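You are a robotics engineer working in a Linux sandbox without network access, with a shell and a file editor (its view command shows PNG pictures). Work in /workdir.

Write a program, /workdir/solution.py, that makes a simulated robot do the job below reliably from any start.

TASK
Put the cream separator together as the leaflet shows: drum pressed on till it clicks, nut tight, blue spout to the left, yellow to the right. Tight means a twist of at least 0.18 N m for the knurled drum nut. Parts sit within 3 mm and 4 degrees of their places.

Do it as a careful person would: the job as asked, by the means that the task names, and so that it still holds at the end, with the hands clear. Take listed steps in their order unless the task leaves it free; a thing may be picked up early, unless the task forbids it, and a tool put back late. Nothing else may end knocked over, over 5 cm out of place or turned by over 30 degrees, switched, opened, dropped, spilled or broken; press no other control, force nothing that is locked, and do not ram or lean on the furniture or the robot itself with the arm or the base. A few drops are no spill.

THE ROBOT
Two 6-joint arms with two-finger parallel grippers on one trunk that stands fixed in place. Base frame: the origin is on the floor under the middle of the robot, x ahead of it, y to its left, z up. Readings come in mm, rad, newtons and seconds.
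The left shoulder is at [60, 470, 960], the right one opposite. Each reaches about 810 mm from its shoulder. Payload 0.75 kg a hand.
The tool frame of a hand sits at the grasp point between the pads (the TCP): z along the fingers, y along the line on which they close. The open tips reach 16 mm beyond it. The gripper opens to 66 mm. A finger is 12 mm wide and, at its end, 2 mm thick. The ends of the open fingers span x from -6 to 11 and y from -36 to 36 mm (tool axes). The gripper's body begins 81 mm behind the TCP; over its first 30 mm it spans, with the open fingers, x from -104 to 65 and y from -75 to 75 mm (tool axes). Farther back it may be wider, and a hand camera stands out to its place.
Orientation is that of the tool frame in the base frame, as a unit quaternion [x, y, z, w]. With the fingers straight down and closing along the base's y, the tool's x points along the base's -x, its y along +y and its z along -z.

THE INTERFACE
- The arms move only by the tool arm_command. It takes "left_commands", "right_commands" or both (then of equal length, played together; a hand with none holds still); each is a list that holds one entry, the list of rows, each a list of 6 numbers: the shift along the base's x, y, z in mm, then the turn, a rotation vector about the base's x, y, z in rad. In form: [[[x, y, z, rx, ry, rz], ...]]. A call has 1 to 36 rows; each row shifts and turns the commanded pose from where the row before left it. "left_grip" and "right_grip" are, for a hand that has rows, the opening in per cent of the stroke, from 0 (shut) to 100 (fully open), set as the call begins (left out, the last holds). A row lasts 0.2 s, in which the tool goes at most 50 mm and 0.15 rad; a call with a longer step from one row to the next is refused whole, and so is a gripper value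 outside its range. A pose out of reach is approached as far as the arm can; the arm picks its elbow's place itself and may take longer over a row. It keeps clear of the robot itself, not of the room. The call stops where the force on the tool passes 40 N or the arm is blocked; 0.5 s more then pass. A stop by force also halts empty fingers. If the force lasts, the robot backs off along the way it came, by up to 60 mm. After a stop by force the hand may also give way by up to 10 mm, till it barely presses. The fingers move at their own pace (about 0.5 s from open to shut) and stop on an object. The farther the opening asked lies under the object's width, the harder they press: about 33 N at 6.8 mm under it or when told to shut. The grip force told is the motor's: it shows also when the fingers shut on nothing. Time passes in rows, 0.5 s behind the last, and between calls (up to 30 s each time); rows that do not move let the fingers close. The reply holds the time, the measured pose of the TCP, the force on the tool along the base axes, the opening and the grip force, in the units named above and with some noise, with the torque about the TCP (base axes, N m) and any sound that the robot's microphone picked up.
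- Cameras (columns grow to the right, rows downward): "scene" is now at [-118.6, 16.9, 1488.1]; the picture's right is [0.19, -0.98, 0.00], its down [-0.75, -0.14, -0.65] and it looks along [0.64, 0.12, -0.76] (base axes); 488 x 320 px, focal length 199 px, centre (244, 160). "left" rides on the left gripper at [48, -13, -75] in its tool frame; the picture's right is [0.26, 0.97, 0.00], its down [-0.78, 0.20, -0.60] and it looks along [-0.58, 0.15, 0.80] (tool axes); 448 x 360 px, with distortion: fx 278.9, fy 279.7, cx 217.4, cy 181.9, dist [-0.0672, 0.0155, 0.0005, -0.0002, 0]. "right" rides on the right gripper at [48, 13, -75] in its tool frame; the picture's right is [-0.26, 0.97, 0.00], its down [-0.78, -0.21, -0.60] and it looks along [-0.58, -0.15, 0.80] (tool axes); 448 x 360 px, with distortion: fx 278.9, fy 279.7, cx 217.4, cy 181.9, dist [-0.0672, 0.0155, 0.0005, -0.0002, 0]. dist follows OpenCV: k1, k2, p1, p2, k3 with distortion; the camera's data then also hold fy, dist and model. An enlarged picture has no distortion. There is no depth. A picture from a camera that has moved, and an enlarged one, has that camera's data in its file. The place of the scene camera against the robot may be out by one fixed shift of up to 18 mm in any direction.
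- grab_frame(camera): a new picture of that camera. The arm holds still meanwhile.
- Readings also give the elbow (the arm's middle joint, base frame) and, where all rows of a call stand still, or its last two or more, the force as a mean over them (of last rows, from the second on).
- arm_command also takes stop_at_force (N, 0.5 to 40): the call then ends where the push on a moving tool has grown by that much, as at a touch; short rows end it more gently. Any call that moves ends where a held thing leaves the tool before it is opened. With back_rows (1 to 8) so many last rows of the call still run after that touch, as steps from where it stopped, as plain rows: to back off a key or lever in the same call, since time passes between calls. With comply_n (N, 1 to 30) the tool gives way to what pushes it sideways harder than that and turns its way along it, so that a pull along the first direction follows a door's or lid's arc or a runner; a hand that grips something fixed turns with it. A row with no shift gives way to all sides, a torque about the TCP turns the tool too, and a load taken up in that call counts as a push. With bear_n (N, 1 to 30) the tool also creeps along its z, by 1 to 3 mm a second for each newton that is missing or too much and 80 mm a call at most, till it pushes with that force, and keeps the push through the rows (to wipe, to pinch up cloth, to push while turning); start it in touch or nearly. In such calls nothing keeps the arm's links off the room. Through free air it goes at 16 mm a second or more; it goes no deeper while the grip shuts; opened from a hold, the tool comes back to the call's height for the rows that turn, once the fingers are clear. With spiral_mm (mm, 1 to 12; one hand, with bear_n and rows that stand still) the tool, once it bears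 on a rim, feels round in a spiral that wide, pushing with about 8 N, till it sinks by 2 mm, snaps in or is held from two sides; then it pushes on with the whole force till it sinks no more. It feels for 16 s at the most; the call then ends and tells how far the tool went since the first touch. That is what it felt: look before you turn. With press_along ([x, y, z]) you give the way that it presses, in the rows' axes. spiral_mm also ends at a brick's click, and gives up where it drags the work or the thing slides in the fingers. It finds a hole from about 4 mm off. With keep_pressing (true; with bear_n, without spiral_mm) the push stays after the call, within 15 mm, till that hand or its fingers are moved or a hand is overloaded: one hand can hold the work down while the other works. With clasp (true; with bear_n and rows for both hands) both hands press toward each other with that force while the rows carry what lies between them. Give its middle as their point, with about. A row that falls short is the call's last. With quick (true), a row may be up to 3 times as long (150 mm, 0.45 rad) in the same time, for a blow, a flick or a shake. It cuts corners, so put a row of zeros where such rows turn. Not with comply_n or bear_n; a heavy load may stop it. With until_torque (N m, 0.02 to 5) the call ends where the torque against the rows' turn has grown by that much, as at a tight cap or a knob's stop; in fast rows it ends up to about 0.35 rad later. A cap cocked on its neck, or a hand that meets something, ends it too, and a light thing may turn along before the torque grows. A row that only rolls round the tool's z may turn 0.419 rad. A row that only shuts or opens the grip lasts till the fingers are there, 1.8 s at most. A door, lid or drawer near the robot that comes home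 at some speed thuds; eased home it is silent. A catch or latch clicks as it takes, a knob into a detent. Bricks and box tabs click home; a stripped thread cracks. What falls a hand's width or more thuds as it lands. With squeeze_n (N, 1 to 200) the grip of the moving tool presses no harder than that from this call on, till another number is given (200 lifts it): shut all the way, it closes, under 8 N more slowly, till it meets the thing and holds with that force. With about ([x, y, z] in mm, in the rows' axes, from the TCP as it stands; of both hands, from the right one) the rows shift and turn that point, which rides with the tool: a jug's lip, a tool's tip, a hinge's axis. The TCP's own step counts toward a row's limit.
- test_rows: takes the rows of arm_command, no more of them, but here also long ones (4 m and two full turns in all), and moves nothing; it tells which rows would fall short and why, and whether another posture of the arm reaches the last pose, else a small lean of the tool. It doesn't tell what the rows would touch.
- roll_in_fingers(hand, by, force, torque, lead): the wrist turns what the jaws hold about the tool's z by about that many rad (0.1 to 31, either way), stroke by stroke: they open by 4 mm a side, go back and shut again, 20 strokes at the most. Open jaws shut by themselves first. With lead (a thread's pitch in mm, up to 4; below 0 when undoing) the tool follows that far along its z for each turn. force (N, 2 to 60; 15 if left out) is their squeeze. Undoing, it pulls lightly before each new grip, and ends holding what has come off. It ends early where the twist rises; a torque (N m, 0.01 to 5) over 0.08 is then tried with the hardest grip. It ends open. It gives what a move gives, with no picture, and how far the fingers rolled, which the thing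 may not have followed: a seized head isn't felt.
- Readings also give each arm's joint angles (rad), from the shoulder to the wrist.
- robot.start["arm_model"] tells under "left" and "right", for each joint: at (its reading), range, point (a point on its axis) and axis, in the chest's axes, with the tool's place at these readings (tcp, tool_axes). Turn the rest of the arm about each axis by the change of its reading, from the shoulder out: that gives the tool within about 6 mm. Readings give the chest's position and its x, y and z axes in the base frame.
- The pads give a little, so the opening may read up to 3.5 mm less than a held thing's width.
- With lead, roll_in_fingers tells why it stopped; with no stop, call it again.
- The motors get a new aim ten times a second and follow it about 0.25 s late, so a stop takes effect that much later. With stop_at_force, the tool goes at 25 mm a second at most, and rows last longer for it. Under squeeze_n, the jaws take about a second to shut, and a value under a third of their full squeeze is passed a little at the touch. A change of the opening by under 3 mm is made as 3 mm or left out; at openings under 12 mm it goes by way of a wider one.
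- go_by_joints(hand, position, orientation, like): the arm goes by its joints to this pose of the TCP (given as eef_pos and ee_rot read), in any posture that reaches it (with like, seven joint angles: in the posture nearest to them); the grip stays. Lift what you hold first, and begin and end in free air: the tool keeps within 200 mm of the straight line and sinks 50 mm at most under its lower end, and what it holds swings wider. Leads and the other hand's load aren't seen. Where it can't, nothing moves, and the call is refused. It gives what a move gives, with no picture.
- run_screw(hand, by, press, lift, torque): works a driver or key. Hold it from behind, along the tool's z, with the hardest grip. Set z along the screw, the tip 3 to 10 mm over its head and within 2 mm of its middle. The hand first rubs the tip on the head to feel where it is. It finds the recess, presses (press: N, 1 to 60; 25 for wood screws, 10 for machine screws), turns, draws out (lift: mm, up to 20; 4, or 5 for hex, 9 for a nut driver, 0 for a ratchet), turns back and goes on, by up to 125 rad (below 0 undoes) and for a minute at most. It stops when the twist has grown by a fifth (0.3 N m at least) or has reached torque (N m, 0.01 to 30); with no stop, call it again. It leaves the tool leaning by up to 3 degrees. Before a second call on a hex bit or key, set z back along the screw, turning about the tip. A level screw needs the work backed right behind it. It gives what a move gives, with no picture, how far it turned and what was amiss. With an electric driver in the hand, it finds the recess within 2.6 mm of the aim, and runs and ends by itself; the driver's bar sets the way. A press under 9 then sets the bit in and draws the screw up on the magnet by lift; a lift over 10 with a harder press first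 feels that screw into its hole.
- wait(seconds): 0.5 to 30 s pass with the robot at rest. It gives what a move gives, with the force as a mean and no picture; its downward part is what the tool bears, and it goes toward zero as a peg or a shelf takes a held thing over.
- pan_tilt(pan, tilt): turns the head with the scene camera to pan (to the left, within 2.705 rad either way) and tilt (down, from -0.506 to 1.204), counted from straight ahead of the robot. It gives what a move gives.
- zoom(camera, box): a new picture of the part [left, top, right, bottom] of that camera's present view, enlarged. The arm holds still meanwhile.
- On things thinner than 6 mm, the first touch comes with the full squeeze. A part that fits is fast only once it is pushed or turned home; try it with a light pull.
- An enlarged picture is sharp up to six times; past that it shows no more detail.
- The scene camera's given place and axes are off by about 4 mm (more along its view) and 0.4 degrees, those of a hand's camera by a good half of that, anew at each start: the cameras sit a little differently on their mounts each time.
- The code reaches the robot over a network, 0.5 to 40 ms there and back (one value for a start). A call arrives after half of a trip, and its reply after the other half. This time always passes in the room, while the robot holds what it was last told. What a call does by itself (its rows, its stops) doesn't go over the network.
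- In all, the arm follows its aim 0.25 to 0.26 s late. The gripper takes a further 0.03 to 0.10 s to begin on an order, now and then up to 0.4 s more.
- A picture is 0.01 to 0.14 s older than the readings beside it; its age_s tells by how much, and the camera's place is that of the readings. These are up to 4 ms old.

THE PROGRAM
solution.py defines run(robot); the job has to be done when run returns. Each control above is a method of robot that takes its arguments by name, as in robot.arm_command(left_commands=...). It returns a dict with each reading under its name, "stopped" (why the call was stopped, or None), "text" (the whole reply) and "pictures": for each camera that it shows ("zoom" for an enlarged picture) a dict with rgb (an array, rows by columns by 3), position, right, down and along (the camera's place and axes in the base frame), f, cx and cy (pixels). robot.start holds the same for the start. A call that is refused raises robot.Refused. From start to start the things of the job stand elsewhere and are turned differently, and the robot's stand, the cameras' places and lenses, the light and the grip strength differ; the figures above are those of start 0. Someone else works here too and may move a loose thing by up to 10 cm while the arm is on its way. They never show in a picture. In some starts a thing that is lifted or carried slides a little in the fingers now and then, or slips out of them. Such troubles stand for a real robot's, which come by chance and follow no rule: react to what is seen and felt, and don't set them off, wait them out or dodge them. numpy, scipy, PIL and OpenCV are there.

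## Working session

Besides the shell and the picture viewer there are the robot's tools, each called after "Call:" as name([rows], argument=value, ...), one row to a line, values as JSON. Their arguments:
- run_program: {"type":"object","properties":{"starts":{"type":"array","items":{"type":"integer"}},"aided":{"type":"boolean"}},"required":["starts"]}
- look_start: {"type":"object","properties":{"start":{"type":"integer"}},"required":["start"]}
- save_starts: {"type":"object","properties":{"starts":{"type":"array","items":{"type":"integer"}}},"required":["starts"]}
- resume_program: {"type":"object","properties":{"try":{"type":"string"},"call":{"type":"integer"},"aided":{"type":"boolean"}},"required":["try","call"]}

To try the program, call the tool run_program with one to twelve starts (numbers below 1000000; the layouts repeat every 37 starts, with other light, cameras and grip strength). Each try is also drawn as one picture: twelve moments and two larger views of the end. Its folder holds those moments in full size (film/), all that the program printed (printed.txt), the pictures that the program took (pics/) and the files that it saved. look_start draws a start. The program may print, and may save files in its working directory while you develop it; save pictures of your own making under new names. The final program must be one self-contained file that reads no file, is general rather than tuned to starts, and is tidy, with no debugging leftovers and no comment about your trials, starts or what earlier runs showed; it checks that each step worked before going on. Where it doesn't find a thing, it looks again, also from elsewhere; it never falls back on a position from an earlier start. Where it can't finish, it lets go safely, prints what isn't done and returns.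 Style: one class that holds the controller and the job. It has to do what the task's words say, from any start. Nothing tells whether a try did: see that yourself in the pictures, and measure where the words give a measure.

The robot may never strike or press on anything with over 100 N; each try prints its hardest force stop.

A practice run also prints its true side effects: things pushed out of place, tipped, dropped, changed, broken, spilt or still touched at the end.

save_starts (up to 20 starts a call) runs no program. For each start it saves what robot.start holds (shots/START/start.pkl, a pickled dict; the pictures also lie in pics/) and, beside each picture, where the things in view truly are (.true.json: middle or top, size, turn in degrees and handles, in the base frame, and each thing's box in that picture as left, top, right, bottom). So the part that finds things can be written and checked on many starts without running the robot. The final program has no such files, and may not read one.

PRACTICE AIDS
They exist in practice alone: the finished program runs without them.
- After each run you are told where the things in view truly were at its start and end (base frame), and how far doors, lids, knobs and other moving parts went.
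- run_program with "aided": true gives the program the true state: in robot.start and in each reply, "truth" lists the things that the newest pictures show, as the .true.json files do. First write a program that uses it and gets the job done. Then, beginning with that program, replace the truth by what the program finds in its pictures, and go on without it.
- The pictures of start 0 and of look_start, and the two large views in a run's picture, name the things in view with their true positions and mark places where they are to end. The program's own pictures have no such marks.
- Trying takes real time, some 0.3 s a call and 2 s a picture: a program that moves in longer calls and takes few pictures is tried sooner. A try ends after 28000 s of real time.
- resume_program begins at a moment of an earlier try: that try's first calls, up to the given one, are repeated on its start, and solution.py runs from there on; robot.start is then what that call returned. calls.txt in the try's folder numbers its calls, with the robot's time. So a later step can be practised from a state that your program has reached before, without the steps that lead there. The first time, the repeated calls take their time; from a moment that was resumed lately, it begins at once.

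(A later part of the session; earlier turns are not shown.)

```bash
cd /workdir; cat src/h_motion.py src/i_plan.py
```

```text
    # ------------------------------------------------------------ moving

    def command_for(self, hand, q, sense=0.0, push=0.0):
        """The pose to command so that the soft joints, moving in a sense, rest at q and push down."""
        links = link_frames(q)
        weight, effort = weight_torques(links), joint_torques(links, links[5][:3, 3], -push * UP)
        play = JOINT_PLAY + (0, 0.001 * abs(weight[1]), 0, 0, 0, 0)
        sense = np.clip(sense + effort / 0.1, -1, 1)
        return frame(SHOULDERS[hand]) @ link_frames(q + JOINT_GIVE * (effort - weight) + play * sense)[5]

    def send(self, hand, poses, **options):
        """Plays commanded poses as rows; tells whether they all ran."""
        rows = []
        for pose in poses:
            step = np.r_[(pose - self.aim[hand])[:3, 3], untwist(pose @ inv(self.aim[hand]))[3:]]
            count = int(max(norm(step[:3]) / 48, norm(step[3:]) / 0.145)) + 1
            rows += [(step / count).tolist()] * count
            self.aim[hand] = pose
        for first in range(0, len(rows), 36):
            self.read(self.robot.arm_command(**{hand + "_commands": [rows[first:first + 36]]}, **options))
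            if self.now["stopped"] or "out of reach" in self.now["text"]:
                self.aim[hand], self.trim[hand] = self.command_for(hand, self.q[hand]), np.zeros(6)
                return False
        return True

    def drive(self, hand, path, speed=30.0, push=0.0, learn=True, **options):
        """Follows joint angles from where the arm is, at so many mm a row, easing in and out."""
        fine = [self.q[hand]]
        for q in path:
            fine += list(np.linspace(fine[-1], q, int(abs(q - fine[-1]).max() / 0.05) + 2)[1:])
        tools = [link_frames(q)[5] for q in fine]
        steps = np.array([untwist(inv(a) @ b) for a, b in zip(tools, tools[1:])])
        way = np.r_[0, np.cumsum(np.maximum(norm(steps[:, :3], axis=1) / speed, norm(steps[:, 3:], axis=1) / 0.11))]
        count = int(way[-1]) + (3 if way[-1] > 1.5 else 2)
        pace = np.minimum(np.minimum(np.arange(count), np.arange(count)[::-1]) + 1, 3)
        marks = np.cumsum(pace) / pace.sum() * way[-1]
        poses, last, sense = [], fine[0], np.zeros(6)
        for q in np.stack([np.interp(marks, way, column) for column in np.transpose(fine)], 1):
            sense = np.clip(sense + (q - last) / (0.001, 0.001, 0.002, 0.003, 0.003, 0.004), -1, 1)
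            poses.append(self.command_for(hand, q + self.trim[hand], sense, push))
            last = q
        done = self.send(hand, poses, **options)
        if done and learn:
            self.trim[hand] += 0.3 * np.clip(fine[-1] - self.q[hand], -0.012, 0.012)
        return done

    def grip(self, hand, opening, **options):
        self.opening[hand] = opening
        self.send(hand, [self.aim[hand]] * 3, **{hand + "_grip": min(100 * opening / STROKE, 100)}, **options)
        return self.now[hand + "_gripper_width"]

    def line(self, hand, start, end):
        """Joint angles along a straight move of the tool, or None if it leaves the joints' ranges."""
        step = untwist(inv(start) @ end)
        shares = np.linspace(0, 1, int(norm(step[:3]) / 8 + norm(step[3:]) / 0.1) + 2)[1:]
        path = self.solve(hand, np.array([start @ twist(share * step) for share in shares]))
        return list(path) if within_range(path, 0.08).all() else None

    def slide(self, hand, tool, speed=12.0, **options):
        """Moves the tool straight to a pose."""
        path = self.line(hand, self.tool(hand), tool)
        return path is not None and self.drive(hand, path, speed, **options)

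    def settle(self, hand, tool, sideways=0.8, upright=2.0):
        """Corrects until the tool is at a pose, within so many mm; tells whether it got near."""
        def miss():
            now = self.tool(hand)
            return norm(np.r_[(now - tool)[:3, 3] / (sideways, sideways, upright), untwist(inv(tool) @ now)[3:] / 0.02])

        for tolerance in (1, 1, 1, 1.2, 1.4, 1.7):
            if miss() < tolerance or not self.slide(hand, tool):
                break
        return miss() < 3

    # ------------------------------------------------------------ keeping clear

    def terrain(self, hand=None, without=None, extra=()):
        """Height maps of all that stands in a hand's way, with a narrow and a wide margin."""
        spots = MAP_CORNER + MAP_CELL * (np.indices(MAP_SHAPE).transpose(1, 2, 0) + 0.5)
        heights = np.where(spots[..., 0] < TRUNK_FRONT, TRUNK_TOP, self.ground(spots)).astype(np.float32)
        clouds = [moved(self.pose(name), SKINS[name]) for name in self.anchor
                  if name not in (without, "board") and self.held.get(name, "") != hand]
        if hand:
            clouds += [moved(pose, body.skin) + shift for body, pose in self.arm_bodies(OTHER[hand])
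                       for shift in ((8, 8, 8), (8, -8, 8), (-8, 8, 8), (-8, -8, 8))]
        points = np.vstack(clouds + list(extra))
        np.maximum.at(heights, map_cells(points), points[:, 2].astype(np.float32))
        return Record(narrow=cv2.dilate(heights, np.ones((3, 3))) + 1.0,
                      wide=cv2.dilate(heights, cv2.getStructuringElement(cv2.MORPH_ELLIPSE, (15, 15))) + 12.0)

    def hand_points(self, hand, width):
        """Points on a hand in tool axes, with the part that it holds."""
        finger = FINGER.skin + (0, width / 2, 0)
        palm = [body.skin + 3 * unit(body.skin - body.centre) for body in PALM + [CAMERA_CASE[hand]]]
        return np.vstack([finger, finger * (1, -1, 1)] + palm)

    def clearance(self, hand, q, points, heights):
        """How far the given points of the tool and the forearm stay above a height map."""
        links = self.links(hand, q)
        points = np.vstack([moved(links[5], points), moved(links[2], ARM_LINK.skin)])
        return (points[:, 2] - heights[map_cells(points)]).min()

    def route(self, hand, goal, opening):
        """A clear path to the joint angles: straight, or by way of raised ends."""
        terrain = self.terrain(hand)
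        points = np.vstack([self.hand_points(hand, opening)] + [
            moved(inv(self.tool(hand)) @ self.pose(name), SPARSE[name]) for name in self.held
            if self.held[name] == hand])

        def exits(q):
            tool = self.links(hand, q)[5]
            homeward = unit(np.r_[SHOULDERS[hand][:2] - tool[:2, 3], 0])
            floor = min(0, self.clearance(hand, q, points, terrain.narrow)) - 0.5
            for rise, back in ((0, 0), (25, 0), (50, 0), (50, 40), (90, 0), (90, 50), (90, 110), (140, 0),
                               (140, 70), (140, 150), (200, 0), (200, 100), (200, 200), (270, 120), (30, 100)):
                path = self.line(hand, tool, frame(rise * UP + back * homeward) @ tool)
                if (path is not None and self.clearance(hand, path[-1], points, terrain.wide) > 0
                        and all(self.clearance(hand, p, points, terrain.narrow) > floor for p in path)):
                    yield rise + back, path

        def free(a, b):
            return all(self.clearance(hand, q, points, terrain.wide) > 0
                       for q in np.linspace(a, b, int((abs(b - a) @ (60, 50, 35, 20, 20, 12))) + 2))

        pairs = sorted(itertools.product(exits(self.q[hand]), exits(goal)), key=lambda pair: pair[0][0] + pair[1][0])
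        for detour in ([], [PARKED[hand] * (0, 1, 1, 1, 1, 1) + (goal[0], 0, 0, 0, 0, 0)], [PARKED[hand]]):
            for (_, out), (_, back) in pairs:
                stops = [out[-1], *detour, back[-1]]
                if all(free(a, b) for a, b in zip(stops, stops[1:])):
                    return out + detour + back[::-1] + [goal]
        return None

    def travel(self, hand, goal, opening=None):
        """Takes a hand to the joint angles through free air; an empty one changes its opening there."""
        width = self.now[hand + "_gripper_width"]
        path = self.route(hand, goal, width if opening is None else opening)
        if path is None:
            return False
        if opening is not None and abs(opening - width) > 2:
            self.grip(hand, opening)
        return self.drive(hand, path)

    def park(self, hand):
        return abs(self.q[hand] - PARKED[hand]).max() < 0.1 or self.travel(hand, PARKED[hand])

    # ------------------------------------------------------------ planning

    def seat(self, name):
        """A part's place, halfway between the motor's axis and that of the part which takes it."""
        guide = GUIDES[name] if GUIDES.get(name) in self.seated else "motor"
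        middle = (self.pose("motor") + self.pose(guide))[:2, 3] / 2
        return frame((*middle, self.pose("motor")[2, 3] + SEATS[name]), (0, 0, HEADINGS.get(name, 0) + self.facing))

    def rest(self, name):
        """Where a part comes to rest when it is set on: the nut stays at the top of its thread."""
        return raised(self.seat(name), THREAD * (name == "nut"))

    def goals(self, name):
        """The poses in which a part may be set on the separator, with what speaks against each."""
        seat = raised(self.rest(name), DROPS.get(name, 0))
        if name == "stopper":
            return [(seat @ turn, 0 if i % 18 == 0 else 12) for i, turn in enumerate(TURNS)]
        return [(seat, 0)]

    def stages(self, name, terrain):
        """Poses on free parts of the board where a part can be put down to be taken anew."""
        attitudes = TURNS[:1] if name in ROUND else TURNS[::3]
        if name == "stopper":
            attitudes = [*TURNS[:18:2], *(attitudes @ LYING[0])]
        elif lean(self.pose(name)) > 0.8:
            attitudes = [*attitudes, *(TURNS[::3] @ frame(turn=untwist(self.pose(name))[3:]))]
        board, found = self.pose("board")[:3, 3], []
        for x, y in itertools.product(np.arange(-140, 70, 25), np.arange(-330, 331, 30)):
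            for attitude in attitudes:
                shift = board + (x, y, -moved(attitude, DENSE[name])[:, 2].min())
                points = moved(attitude, SPARSE[name][:400]) + shift
                foot = points[points[:, 2] < board[2] + 3]
                if ((abs(foot - board)[:, :2] < BOARD_HALF + (15 if name in WIDE else -8)).all()
                        and terrain.wide[map_cells(points)].max() < board[2] + 13):
                    found.append(frame(shift) @ attitude)
        found.sort(key=lambda pose: pose[0, 3] + 0.4 * abs(pose[1, 3]))
        return [(found[i], 4.0) for i in self.random.permutation(min(len(found), 800))[:150]]

    @staticmethod
    def hover_height(name, pose, terrain):
        """How far a part has to rise from a pose to be free of what is under it."""
        points = moved(pose, SPARSE[name])
        return max(terrain.narrow[map_cells(points)].max() - points[:, 2].min(), 5) + 9

    def way_in(self, hand, tool, kind, terrain, part):
        """The pose from which the open hand can come straight to a grip on a part's points, if there is one."""
        points = self.hand_points(hand, kind.opening)
        there = moved(tool, points)
        if (there[:, 2] < terrain.narrow[map_cells(there)]).any() or touches(hand, tool, kind.opening, part):
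            return None
        for upward in (0, 0.6, 3):
            away = unit(upward * UP - tool[:3, 2])
            path = self.line(hand, tool, frame(45 * away) @ tool)
            if (path is not None and within_range(path[-1])
                    and all(self.clearance(hand, q, points, terrain.narrow) > 0 for q in path)
                    and not any(touches(hand, frame(way * away) @ tool, kind.opening, part) for way in range(9, 46, 9))):
                return frame(45 * away) @ tool
        return None

    def terminal(self, name, pose, cost, terrain, slewing=False):
        """A pose of a part at one end of a move, with what speaks against each hand, kind of grip and turn there."""
        kinds = grips_of(name)
        tools = pose @ np.array([kind.tools for kind in kinds])
        if slewing:
            tools = pose @ about(2, np.array([[kind.slew] for kind in kinds])) @ inv(pose) @ tools
        rises = (0, self.hover_height(name, pose, terrain))
        costs = np.array([sum(strain(self.solve(hand, raised(tools, rise))) for rise in rises) for hand in SIDE])
        costs += np.array([[np.inf if kind.slew and pose[2, 2] < 0.9 else kind.cost] for kind in kinds])
        return Record(pose=pose, tools=tools, terrain=terrain, tried=set(),
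                      costs=np.where(tools[..., 2, 2] > -0.05, np.inf, costs / 2 + cost))

    def plan(self, name, limit, before=(), after=(), whim=0.0):
        """A part's next move: straight to the separator if that costs under a limit, else the cheapest way.

        Points that are to be kept clear of may be given for the time before it is taken, and after.
        A whim adds chance to the costs, so that a move which failed isn't tried in the same way again.
        """
        def pooled(ends):
            costs = np.min([end.costs for end in ends], 0)
            return costs.min(-1, keepdims=True) if name in ROUND else costs

        def leg(origin, ends):
            """The cheapest way from one end to any of some others: at both, the end and (hand, kind, turn)."""
            total = pooled([origin]) + pooled(ends)
            hand, kind, turn = np.unravel_index(total.argmin(), total.shape)
            turns = slice(None) if name in ROUND else turn
            return [(end, (hand, kind, end.costs[hand, kind].argmin() if name in ROUND else turn))
                    for end in (origin, min(ends, key=lambda end: end.costs[hand, kind, turns].min()))]

        def clear(end, grip):
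            if grip not in end.tried:
                end.tried.add(grip)
                if self.way_in(hands[grip[0]], end.tools[grip[1:]], kinds[grip[1]], end.terrain,
                               moved(end.pose, DENSE[name])) is None:
                    end.costs[grip] = np.inf
            return end.costs[grip] < np.inf

        hands, kinds, later = list(SIDE), grips_of(name), self.terrain(without=name, extra=after)
        start = self.terminal(name, self.pose(name), 0, self.terrain(without=name, extra=before), True)
        start.costs += whim * self.random.random(start.costs.shape[:2] + (1,))
        goals, stages = [self.terminal(name, *goal, later) for goal in self.goals(name)], None
        for _ in range(4000):
            here, onward = pooled([start]), pooled(goals)
            cost, via = (here + onward).min() if limit else np.inf, None
            if cost > limit and stages is None:
                stages = [self.terminal(name, *stage, later) for stage in self.stages(name, later)]
            for stage in stages or []:
                there = pooled([stage])
                total = (here + there).min() + (there + onward).min()
                if total < cost:
                    cost, via = total, stage
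            if cost == np.inf:
                return None
            steps = leg(start, goals) if via is None else leg(start, [via]) + leg(via, goals)
            if all(clear(*step) for step in steps):
                (_, (hand, kind, turn)), (end, (_, _, end_turn)) = steps[:2]
                hold = kinds[kind].tools[turn]
                return Record(name=name, hand=hands[hand], kind=kinds[kind], start=start.pose, hold=hold,
                              tool=inv(start.pose) @ start.tools[kind, turn], final=via is None, cost=cost,
                              goal=end.tools[kind, end_turn] @ inv(hold))
        return None
```

```bash
cd /workdir; cat src/j_look.py; cat dev.py full.py ev.sh
```

```text
    # ------------------------------------------------------------ looking

    def snap(self, camera, box=None):
        if box is None:
            return self.robot.grab_frame(camera=camera)["pictures"][camera]
        return self.robot.zoom(camera=camera, box=[int(edge) for edge in box])["pictures"]["zoom"]

    def lens(self, camera):
        """A camera's plain picture from before, moved to where the camera is now."""
        pic, mount = self.plain[camera]
        return Record(**{**vars(pic), "given": self.reading.get(camera, np.eye(4)) @ mount})

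    def focus(self, camera, points):
        """A picture that is enlarged as far as the given points allow."""
        lens = self.lens(camera)
        pixels = project(lens, moved(inv(self.camera(lens)), points))
        low, high = pixels.min(0), pixels.max(0)
        share = max(((high - low + 24) / lens.size).max(), 1 / 6 if camera == "scene" else 1 / 3)
        if share > 0.8:
            return picture(camera, self.snap(camera))
        half = np.round(lens.size * share / 2)
        middle = np.clip(np.round((low + high) / 2), half, lens.size - half)
        return picture(camera, self.snap(camera, [*(middle - half), *(middle + half)]))

    def overview(self):
        """The whole work place from the head, put together from six enlarged pictures."""
        width, height = self.lens("scene").size // 4
        tiles = [[self.snap("scene", (left, top, left + width, top + height))
                  for left in width // 2 + width * np.arange(3)] for top in (height - 10, 2 * height - 10)]
        return picture("scene", {**tiles[0][0], "rgb": np.vstack([np.hstack([tile["rgb"] for tile in row])
                                                                  for row in tiles])})

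    def loosen(self, key, spread):
        self.cov[self.slot[key], self.slot[key]] += np.diag(np.square(spread))

    def loosen_turn(self, name, point, spread):
        """Allows for a part having turned about the upright through one of its points."""
        pose = twist(self.error(name)) @ self.anchor[name][1]
        way = spread * np.r_[np.cross(moved(pose, point), pose[:3, 2]), pose[:3, 2]]
        self.cov[self.slot[name], self.slot[name]] += np.outer(way, way)

    def age(self):
        """Lets go of what was known about an arm's error in a posture that it has left."""
        for hand in SIDE:
            change, slot = norm(self.q[hand] - self.looked_from[hand]), self.slot[hand, "slack"]
            kept = np.exp(-change / 0.4)
            self.state[slot] *= kept
            self.cov[slot] *= kept
            self.cov[:, slot] *= kept
            self.loosen((hand, "slack"), np.array(ARM_ERRORS["slack"]) * np.sqrt(1.02 - kept ** 2))
            self.loosen((hand, "joints"), np.full(6, 0.001 * np.sqrt(change)))
            self.looked_from[hand] = self.q[hand]

    def match(self, pics, name):
        """Fits all known things to the pictures; gives how well each body of one of them matches, if in view."""
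        self.age()
        views, qualities = self.fit(pics, [key for key in self.anchor if key != "leaflet"]), []
        for body in SHAPES[name]:
            shares = [view.quality for view in views if view.body is body for _ in view.points]
            if len(shares) > 15:
                qualities.append(np.mean(shares))
        return qualities or [0.0]

    def look(self, name, cameras, spread, wider=None, around=None):
        """Measures a part that may have shifted by a spread, or at worst by a wider one."""
        points = moved(self.pose(name), SPARSE[name])
        points = points if around is None else np.vstack([points, around])
        pics = [self.focus(camera, points) for camera in cameras]
        self.loosen(name, spread)
        before = self.state, self.cov.copy()
        qualities = self.match(pics, name)
        if min(qualities) < WELL_MATCHED and wider is not None:
            first, (self.state, self.cov) = (self.state, self.cov), before
            self.loosen(name, wider)
            self.loosen_turn(name, np.zeros(3), 0.0 if name in ROUND else 0.1)
            second = self.match(pics, name)
            if np.mean(second) > max(np.mean(qualities) + 0.05, MATCHED):
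                return True
            self.state, self.cov = first
        return qualities[0] > MATCHED

    def viewpoints(self, hand, target, distances, elevations):
        """Clear postures in which a hand's camera looks at a point, with their bearings and elevations."""
        heading = np.arctan2(*(target[:2] - SHOULDERS[hand][:2])[::-1])
        place, axis = map(np.array, CAMERA_MOUNT[hand])
        terrain, points, found = self.terrain(hand), self.hand_points(hand, STROKE)[::5], []
        for swing, elevation, distance in itertools.product(np.radians(np.arange(-60, 61, 15)), elevations, distances):
            tool = tool_pointing(heading + swing, PI / 2 - elevation - np.arctan2(-axis[0], axis[2]))
            tool[:3, 3] = target - moved(tool, place + distance * unit(axis))
            q = self.solve(hand, tool)
            if strain(q) < 3 and self.clearance(hand, q, points, terrain.wide) > 15:
                found.append(Record(q=q, eye=moved(tool, place), distance=distance, swing=swing, elevation=elevation))
        return found

    def watch(self, hand, name):
        """Brings a hand to where its camera sees a part from the side, across the head's view."""
        points = moved(self.pose(name), SPARSE[name][:150])
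        target, head = points.mean(0), self.camera(self.lens("scene"))[:3, 3]
        obstacles = [entry for entry in self.obstacles(self.lens(hand)) if entry[0] is not FINGER]
        foot = points[points[:, 2] < points[:, 2].min() + 20]

        def merit(view):
            seen = unhidden(foot + 3 * unit(view.eye - foot), view.eye, obstacles).mean()
            across = norm(np.cross(unit(view.eye - target), unit(head - target)))
            return 4 * min(seen, 0.4) + 2 * across - view.distance / 300 - 0.3 * strain(view.q)

        views = self.viewpoints(hand, target, (260, 320, 400), np.radians((15, 25, 35, 45)))
        return any(self.travel(hand, view.q, STROKE) for view in sorted(views, key=merit, reverse=True)[:3])

    # ------------------------------------------------------------ taking stock

    def find_motor(self, pic):
        """Finds the motor, by which all other places are then reckoned."""
        prior = self.state.copy(), self.cov.copy()
        if not self.find("motor", [pic], [TURNS[:1]], np.array([380.0, -300]), np.array([720.0, 300])):
            return False
        motor, (self.state, self.cov) = frame((*self.pose("motor")[:2, 3], TABLE + BOARD_THICKNESS)), prior
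        self.assume("motor", motor, np.zeros(6))
        self.assume("board", motor @ frame((-50, 0, 0)), (2, 2, 0, 0, 0, 0))
        self.assume("holder", motor @ frame((40, 145, 0)), (2, 2, 0, 0, 0, 0))
        self.match([pic], "motor")
        return True

    def find_loose(self, name, pics):
        """Searches the whole work place for a part in the ways that it can stand or lie."""
        middle = self.pose("board")[:2, 3]
        if name == "leaflet":
            return self.find(name, pics, [about(2, np.radians(np.arange(-24, 25, 3))) @ about(1, 0.53)],
                             middle + (220, -500), middle + (440, 200))
        ways = [TURNS[:1]]
        if name == "stopper":
            ways = [TURNS[:18:2]] + [TURNS[::2] @ lying for lying in LYING]
        elif name in self.handled:
            ways += [TURNS[::2] @ about(0, tilt) for tilt in TIPPED.get(name, [])]
        return self.find(name, pics, ways, middle - (215, 530), middle + (310, 530))

    def search_for(self, name, overview):
        """Looks for a part with the hands' cameras, from one place after another."""
        middle = self.pose("board")[:3, 3]
        for spot, hand in itertools.product(((170, 0, 0), (0, 250, 0), (0, -250, 0), (-100, 0, 0)), SIDE):
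            views = self.viewpoints(hand, middle + spot, (380, 460), np.radians((35, 45, 55)))
            view = min(views, key=lambda view: strain(view.q) - 2 * view.elevation, default=None)
            if view and self.travel(hand, view.q, STROKE):
                pic = picture(hand, self.snap(hand))
                self.match([pic], "motor")
                found = self.find_loose(name, [pic, overview])
                self.park(hand)
                if found:
                    return True
        return False

    def astray(self, overview):
        """The loose things whose places are unknown, or which the picture doesn't show there."""
        self.age()
        views = self.fit([overview], [name for name in self.anchor if name != "leaflet"])
        return [name for name in ("motor", *BY_SIZE) if name not in self.seated and (
            name not in self.anchor or any(view.quality < 0.3 and len(view.points) > 20 for view in views
                                           if view.body is SHAPES[name][0]))]

    def take_stock(self):
        """Looks over the work place and finds anew whatever has been moved."""
        if not self.astray(self.overview()):
            return
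        for hand in SIDE:
            self.park(hand)
        overview = self.overview()
        lost = self.astray(overview)
        if "motor" in lost:
            lost.remove("motor")
            self.loosen("motor", (50, 50, 0, 0, 0, 0))
            self.match([overview], "motor")
        for name in lost:
            self.forget(name)
        for name in [name for name in lost if not self.find_loose(name, [overview])]:
            self.search_for(name, overview)

    def calibrate(self, hand):
        """Learns an arm's errors from pictures of the things taken in different postures."""
        views = self.viewpoints(hand, self.pose("motor")[:3, 3] + 80 * UP, (340, 400), np.radians((30, 40, 50)))
        for swing, elevation in ((0, 0.87), (0.6, 0.52), (-0.6, 0.52)):
            view = min(views, default=None,
                       key=lambda view: norm((view.swing - swing, view.elevation - elevation)) + view.distance / 1e3)
            if view and self.travel(hand, view.q + (0, 0, 0, 0, 0, 0.7 * swing), STROKE):
                self.match([picture(hand, self.snap(hand))], "motor")
        self.park(hand)

    def survey(self):
        """Finds the motor and the things around it, and learns the arms' errors."""
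        for hand in SIDE:
            self.drive(hand, [PARKED[hand]])
        for pan, tilt in ((0.0, 0.87), (0.12, 0.8), (-0.12, 0.8)):
            self.read(self.robot.pan_tilt(pan=pan, tilt=tilt))
            pic = picture("scene", self.snap("scene"))
            self.plain["scene"] = pic, pic.given
            overview = self.overview()
            if self.find_motor(overview):
                break
        else:
            raise Stuck("the motor was not found")
        for name in ("leaflet", *BY_SIZE):
            self.find_loose(name, [overview])
        for hand in SIDE:
            self.calibrate(hand)

    def motor_heading(self):
        """How far the motor is turned from facing the robot, by the side edges of its dark label."""
        angles, heights = np.meshgrid(np.radians(np.arange(-55, 55.1, 0.25)), np.arange(36, 67, 2.0))
        radii = np.interp(heights, *SHAPES["motor"][0].profile[2:6, ::-1].T)
        points = moved(self.pose("motor"), np.stack([-radii * np.cos(angles), -radii * np.sin(angles), heights], -1))
        pic = self.focus("scene", points[[0, -1]].reshape(-1, 3))
        pixels = project(pic, moved(inv(self.camera(pic)), points)).astype(np.float32)
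        slope = np.gradient(np.median(cv2.remap(pic.tones[..., 0], pixels, None, cv2.INTER_LINEAR), 0))
        first, last = angles[0, slope.argmin()], angles[0, slope.argmax()]
        return (first + last) / 2 if abs(last - first - LABEL_WIDTH) < 0.06 else 0.0

"""dev wrapper: logging, overlays, checkpoints"""
import sys,os,time,pickle,traceback; sys.path.insert(0,'/workdir')
import numpy as np,cv2
from PIL import Image
import sep
from sep import *
np.set_printoptions(precision=2,suppress=True,linewidth=220)
NAMES={'separator motor':'motor','separator drum':'drum','dividing cone':'cone','drum cover':'cover','knurled drum nut':'nut','skim milk spout':'blue spout','cream spout':'yellow spout','float chamber':'chamber','milk float':'float','separator bowl':'bowl','milk stopper':'stopper','dairy board':'board'}
LOG=open('log.txt','w') if os.path.basename(os.getcwd())!='workdir' else sys.stdout
def log(*a): print(*a,file=LOG,flush=True)
class Spy:
    def __init__(s,robot,n=0): s.r=robot; s.n=n; s.start=robot.start; s.Refused=robot.Refused; s.truth={}; s.rec=[]; s.note(robot.start)
    def note(s,r):
        for t in r.get('truth') or []:
            if t['name'] in NAMES: s.truth[NAMES[t['name']]]=t
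    def __getattr__(s,k):
        f=getattr(s.r,k)
        def g(**kw):
            s.n+=1; t=time.time(); r=f(**kw); s.note(r); r['real']=time.time()-t
            s.rec.append((s.n,k,kw,{a:b for a,b in r.items() if a not in('pictures','truth','arm_model')}))
            extra=[l for l in r['text'].split('\n') if not l.startswith(('t:','left_','right_','chest','head')) and 'joints allow' not in l] if k not in('zoom','grab_frame') else []
            if r.get('stopped') or extra: log(f'   !{s.n} {k}',r.get('stopped'),' | '.join(extra)[:300])
            return r
        return g
def ov(a,pic,views):
    im=pic.rgb.copy(); sc=1 if im.shape[1]>600 else 2
    im=cv2.resize(im,None,fx=sc,fy=sc,interpolation=cv2.INTER_CUBIC)
    for v in views:
        if v.pic is pic:
            for p in (a.traced(v,a.state)[0]+.5)*sc-.5: cv2.circle(im,tuple(np.round(p*16).astype(int)),14,(0,255,0) if v.quality>MATCHED else (255,0,0),-1,cv2.LINE_AA,4)
    return im
def fmt(u): return '[%.1f %.1f %.1f|%.1f %.1f %.1f]'%(*u[:3],*np.degrees(u[3:]))
class Dev(Assembler):
    quiet=0; shots=0
    def rel(s,n):
        P=s.pose(n); M=s.pose('motor'); a=P[:3,2]
        return '(%.1f %.1f %.1f tilt %.1f %.1f%s)'%(*(P-M)[:3,3],np.degrees(np.arcsin(a[0])),np.degrees(np.arcsin(a[1])),'' if n in ROUND else ' yaw %.1f'%np.degrees(np.arctan2(P[1,0],P[0,0])))
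    def err(s,n):
        T=s.robot.truth
        if n not in T or 'motor' not in T: return ''
        L=SKINS[n]; c=moved(s.pose(n),(L.max(0)+L.min(0))/2); o=np.array([*T['motor']['centre'][:2],758])-s.pose('motor')[:3,3]
        return 'err%s tt%s'%((c+o-T[n]['centre']).round(1),T[n]['tilt'])
    def match(s,pics,name):
        pre=pickle.dumps(s.pack()); s._v=[]; q=super().match(pics,name); n=s.robot.n; tag=f'{n:04d}'
        while os.path.exists(f'ov/{tag}.pkl'): tag+='b'
        os.makedirs('ov',exist_ok=True); pickle.dump((pre,[{**{k:getattr(p,k) for k in('camera','given','rgb','bend','focal','centre')}} for p in pics],name),open(f'ov/{tag}.pkl','wb'))
        for p in pics: Image.fromarray(ov(s,p,s._v)).save(f'ov/{tag}_{p.camera}.jpg',quality=88)
        log(f' {tag} match {name} q'+'/'.join('%.2f'%x for x in q),' '.join(p.camera[0].upper()+':'+','.join(f'{v.name[:3]}{v.quality*100:.0f}'+(f'/{len(v.points)}' if v.name==name else '') for v in s._v if v.pic is p and (v.name==name or v.quality<.5)) for p in pics),s.rel(name) if name in s.anchor else '',s.err(name) if name in s.anchor else '')
        return q
    def fit(s,pics,names):
        s._v=super().fit(pics,names); return s._v
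    def find(s,name,*a,**k):
        t=time.time(); e=super().find(name,*a,**k); log(f' {s.robot.n} find {name} {e:.1f} {time.time()-t:.0f}s',s.rel(name) if e and 'motor' in s.anchor else '',s.err(name) if e and 'motor' in s.anchor else ''); return e
    def drive(s,hand,path,*a,**k):
        r=super().drive(hand,path,*a,**k); want=s.links(hand,path[-1])[5]; T=s.tool(hand)
        log(f'  {s.robot.n} drive {hand[0]} {len(path)}{"" if r else " FAILED"} miss',fmt(np.r_[(T-want)[:3,3],untwist(T@inv(want))[3:]]),'F',np.round(s.now[hand+'_contact_force']).astype(int),'w%.1f'%s.now[hand+'_gripper_width'],k or ''); return r
    def grip(s,hand,opening,**k):
        w=super().grip(hand,opening,**k); log(f'  {s.robot.n} grip {hand[0]} {opening:.0f} -> {w} f{s.now[hand+"_grasp_force"]}'); return w
    def route(s,*a,**k):
        t=time.time(); r=super().route(*a,**k)
        if r is None or time.time()-t>2: log('  route',a[0],r is not None,'%.1fs'%(time.time()-t))
        return r
    def plan(s,name,*a,**k):
        t=time.time(); m=super().plan(name,*a,**k)
        if m is None: log('PLAN',name,None)
        else:
            T=s.pose(name)@m.tool if name in s.anchor else m.tool; G=m.goal@m.hold; f=lambda T:np.degrees(np.arccos(-T[2,2]))
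            log(f'PLAN {name} {m.hand} w{m.kind.width:.0f} tilt {f(T):.0f}->{f(G):.0f} final {m.final} cost {m.cost:.1f} {time.time()-t:.1f}s')
        return m
    def transfer(s,m):
        s.checkpoint(m.name[:3]+str(s.robot.n)); r=super().transfer(m); log('TRANSFER',m.name,r,s.misfit(m.name,s.rest(m.name)) if m.name in s.anchor and m.final else ''); tr(s,m.name); return r
    def motor_heading(s):
        r=super().motor_heading(); log('HEADING %.1f'%np.degrees(r)); tr(s,'nut'); return r
    def turn_nut(s,st,*a):
        r=super().turn_nut(st,*a); T=s.robot.truth
        log('STROKE',a,r,s.rel('nut'),*([f"{n} {T[n]['centre']} y{T[n]['yaw']}" for n in('nut','motor')] if 'nut' in T else [])); return r
    def tighten(s): s.checkpoint('tighten'); return super().tighten()
    def astray(s,p):
        r=super().astray(p)
        if r: log(f' {s.robot.n} ASTRAY',r,[(v.name[:3],round(v.quality,2),len(v.points)) for v in s._v if v.name in r]); os.makedirs('ov',exist_ok=True); Image.fromarray(ov(s,p,s._v)).save(f'ov/{s.robot.n:04d}_astray.jpg',quality=85)
        return r
    def pack(s): return {k:v for k,v in vars(s).items() if k not in('robot','_v','plain')}
    def checkpoint(s,tag):
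        s.read(s.robot.wait(seconds=0.5)); log(f'CHECKPOINT {tag} call {s.robot.n}')
        pickle.dump((s.pack(),s.plain,s.robot.n,s.robot.truth),open(f'ck_{tag}.pkl','wb'))
def _wrap(k):
    def f(s,*a,**kw):
        r=getattr(Assembler,k)(s,*a,**kw)
        if not r or k in('press',): log(f' {s.robot.n} {k.upper()}',r)
        return r
    setattr(Dev,k,f)
for k in('approach','pick','bring','align','lower','press','insert','put_back','search_for','watch','travel','settle'): _wrap(k)
def start(robot,cls=Dev,resume=None):
    if resume is None: return cls(Spy(robot))
    d,plain,n,truth=pickle.load(open(resume,'rb')); a=cls.__new__(cls); vars(a).update(d); a.plain=plain; a.robot=Spy(robot,n); a.robot.truth={**truth,**a.robot.truth}; a.read(robot.start); return a
def guarded(a,f):
    t=time.time()
    try: f(a)
    except Exception: log(traceback.format_exc()); print('CRASH',traceback.format_exc()[-400:])
    pickle.dump(a.robot.rec,open('rec.pkl','wb')); R=a.robot.rec; T=[e[3]['t'] for e in R if 't' in e[3]] or [0]; log('END calls',a.robot.n,'real %.0fs sim %.0fs cpu %.0fs'%(time.time()-t,T[-1]-T[0],time.process_time()),{k:(sum(e[1]==k for e in R),round(sum(e[3]['real'] for e in R if e[1]==k))) for k in {e[1] for e in R}})
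def tr(a,n):
    T=a.robot.truth
    if n not in T or 'motor' not in T: return
    M=np.array([*T['motor']['centre'][:2],758]); t=T[n]; L=SKINS[n]
    P=frame(t['centre'],(0,0,np.radians(t['yaw'])))@frame(-(L.max(0)+L.min(0))/2)
    log('TRUE',n,(P[:3,3]-M).round(1),'yaw',t['yaw'],'tilt',t['tilt'],'foot',np.array(t['foot_top_z'])-758,'motor',T['motor']['centre'],T['motor']['yaw'])
import sys; sys.path.insert(0,'/workdir')
from dev import *
def run(robot): guarded(start(robot),lambda a:a.run())
#!/bin/bash
# events of a run folder
grep -v -E "^  [0-9]+ (drive . [0-9]+ miss|grip)|^ [0-9]+b* match|CHECKPOINT|^STROKE|^TRUE|find .*err" /workdir/runs/$1/log.txt | cut -c1-${2:-150}
```

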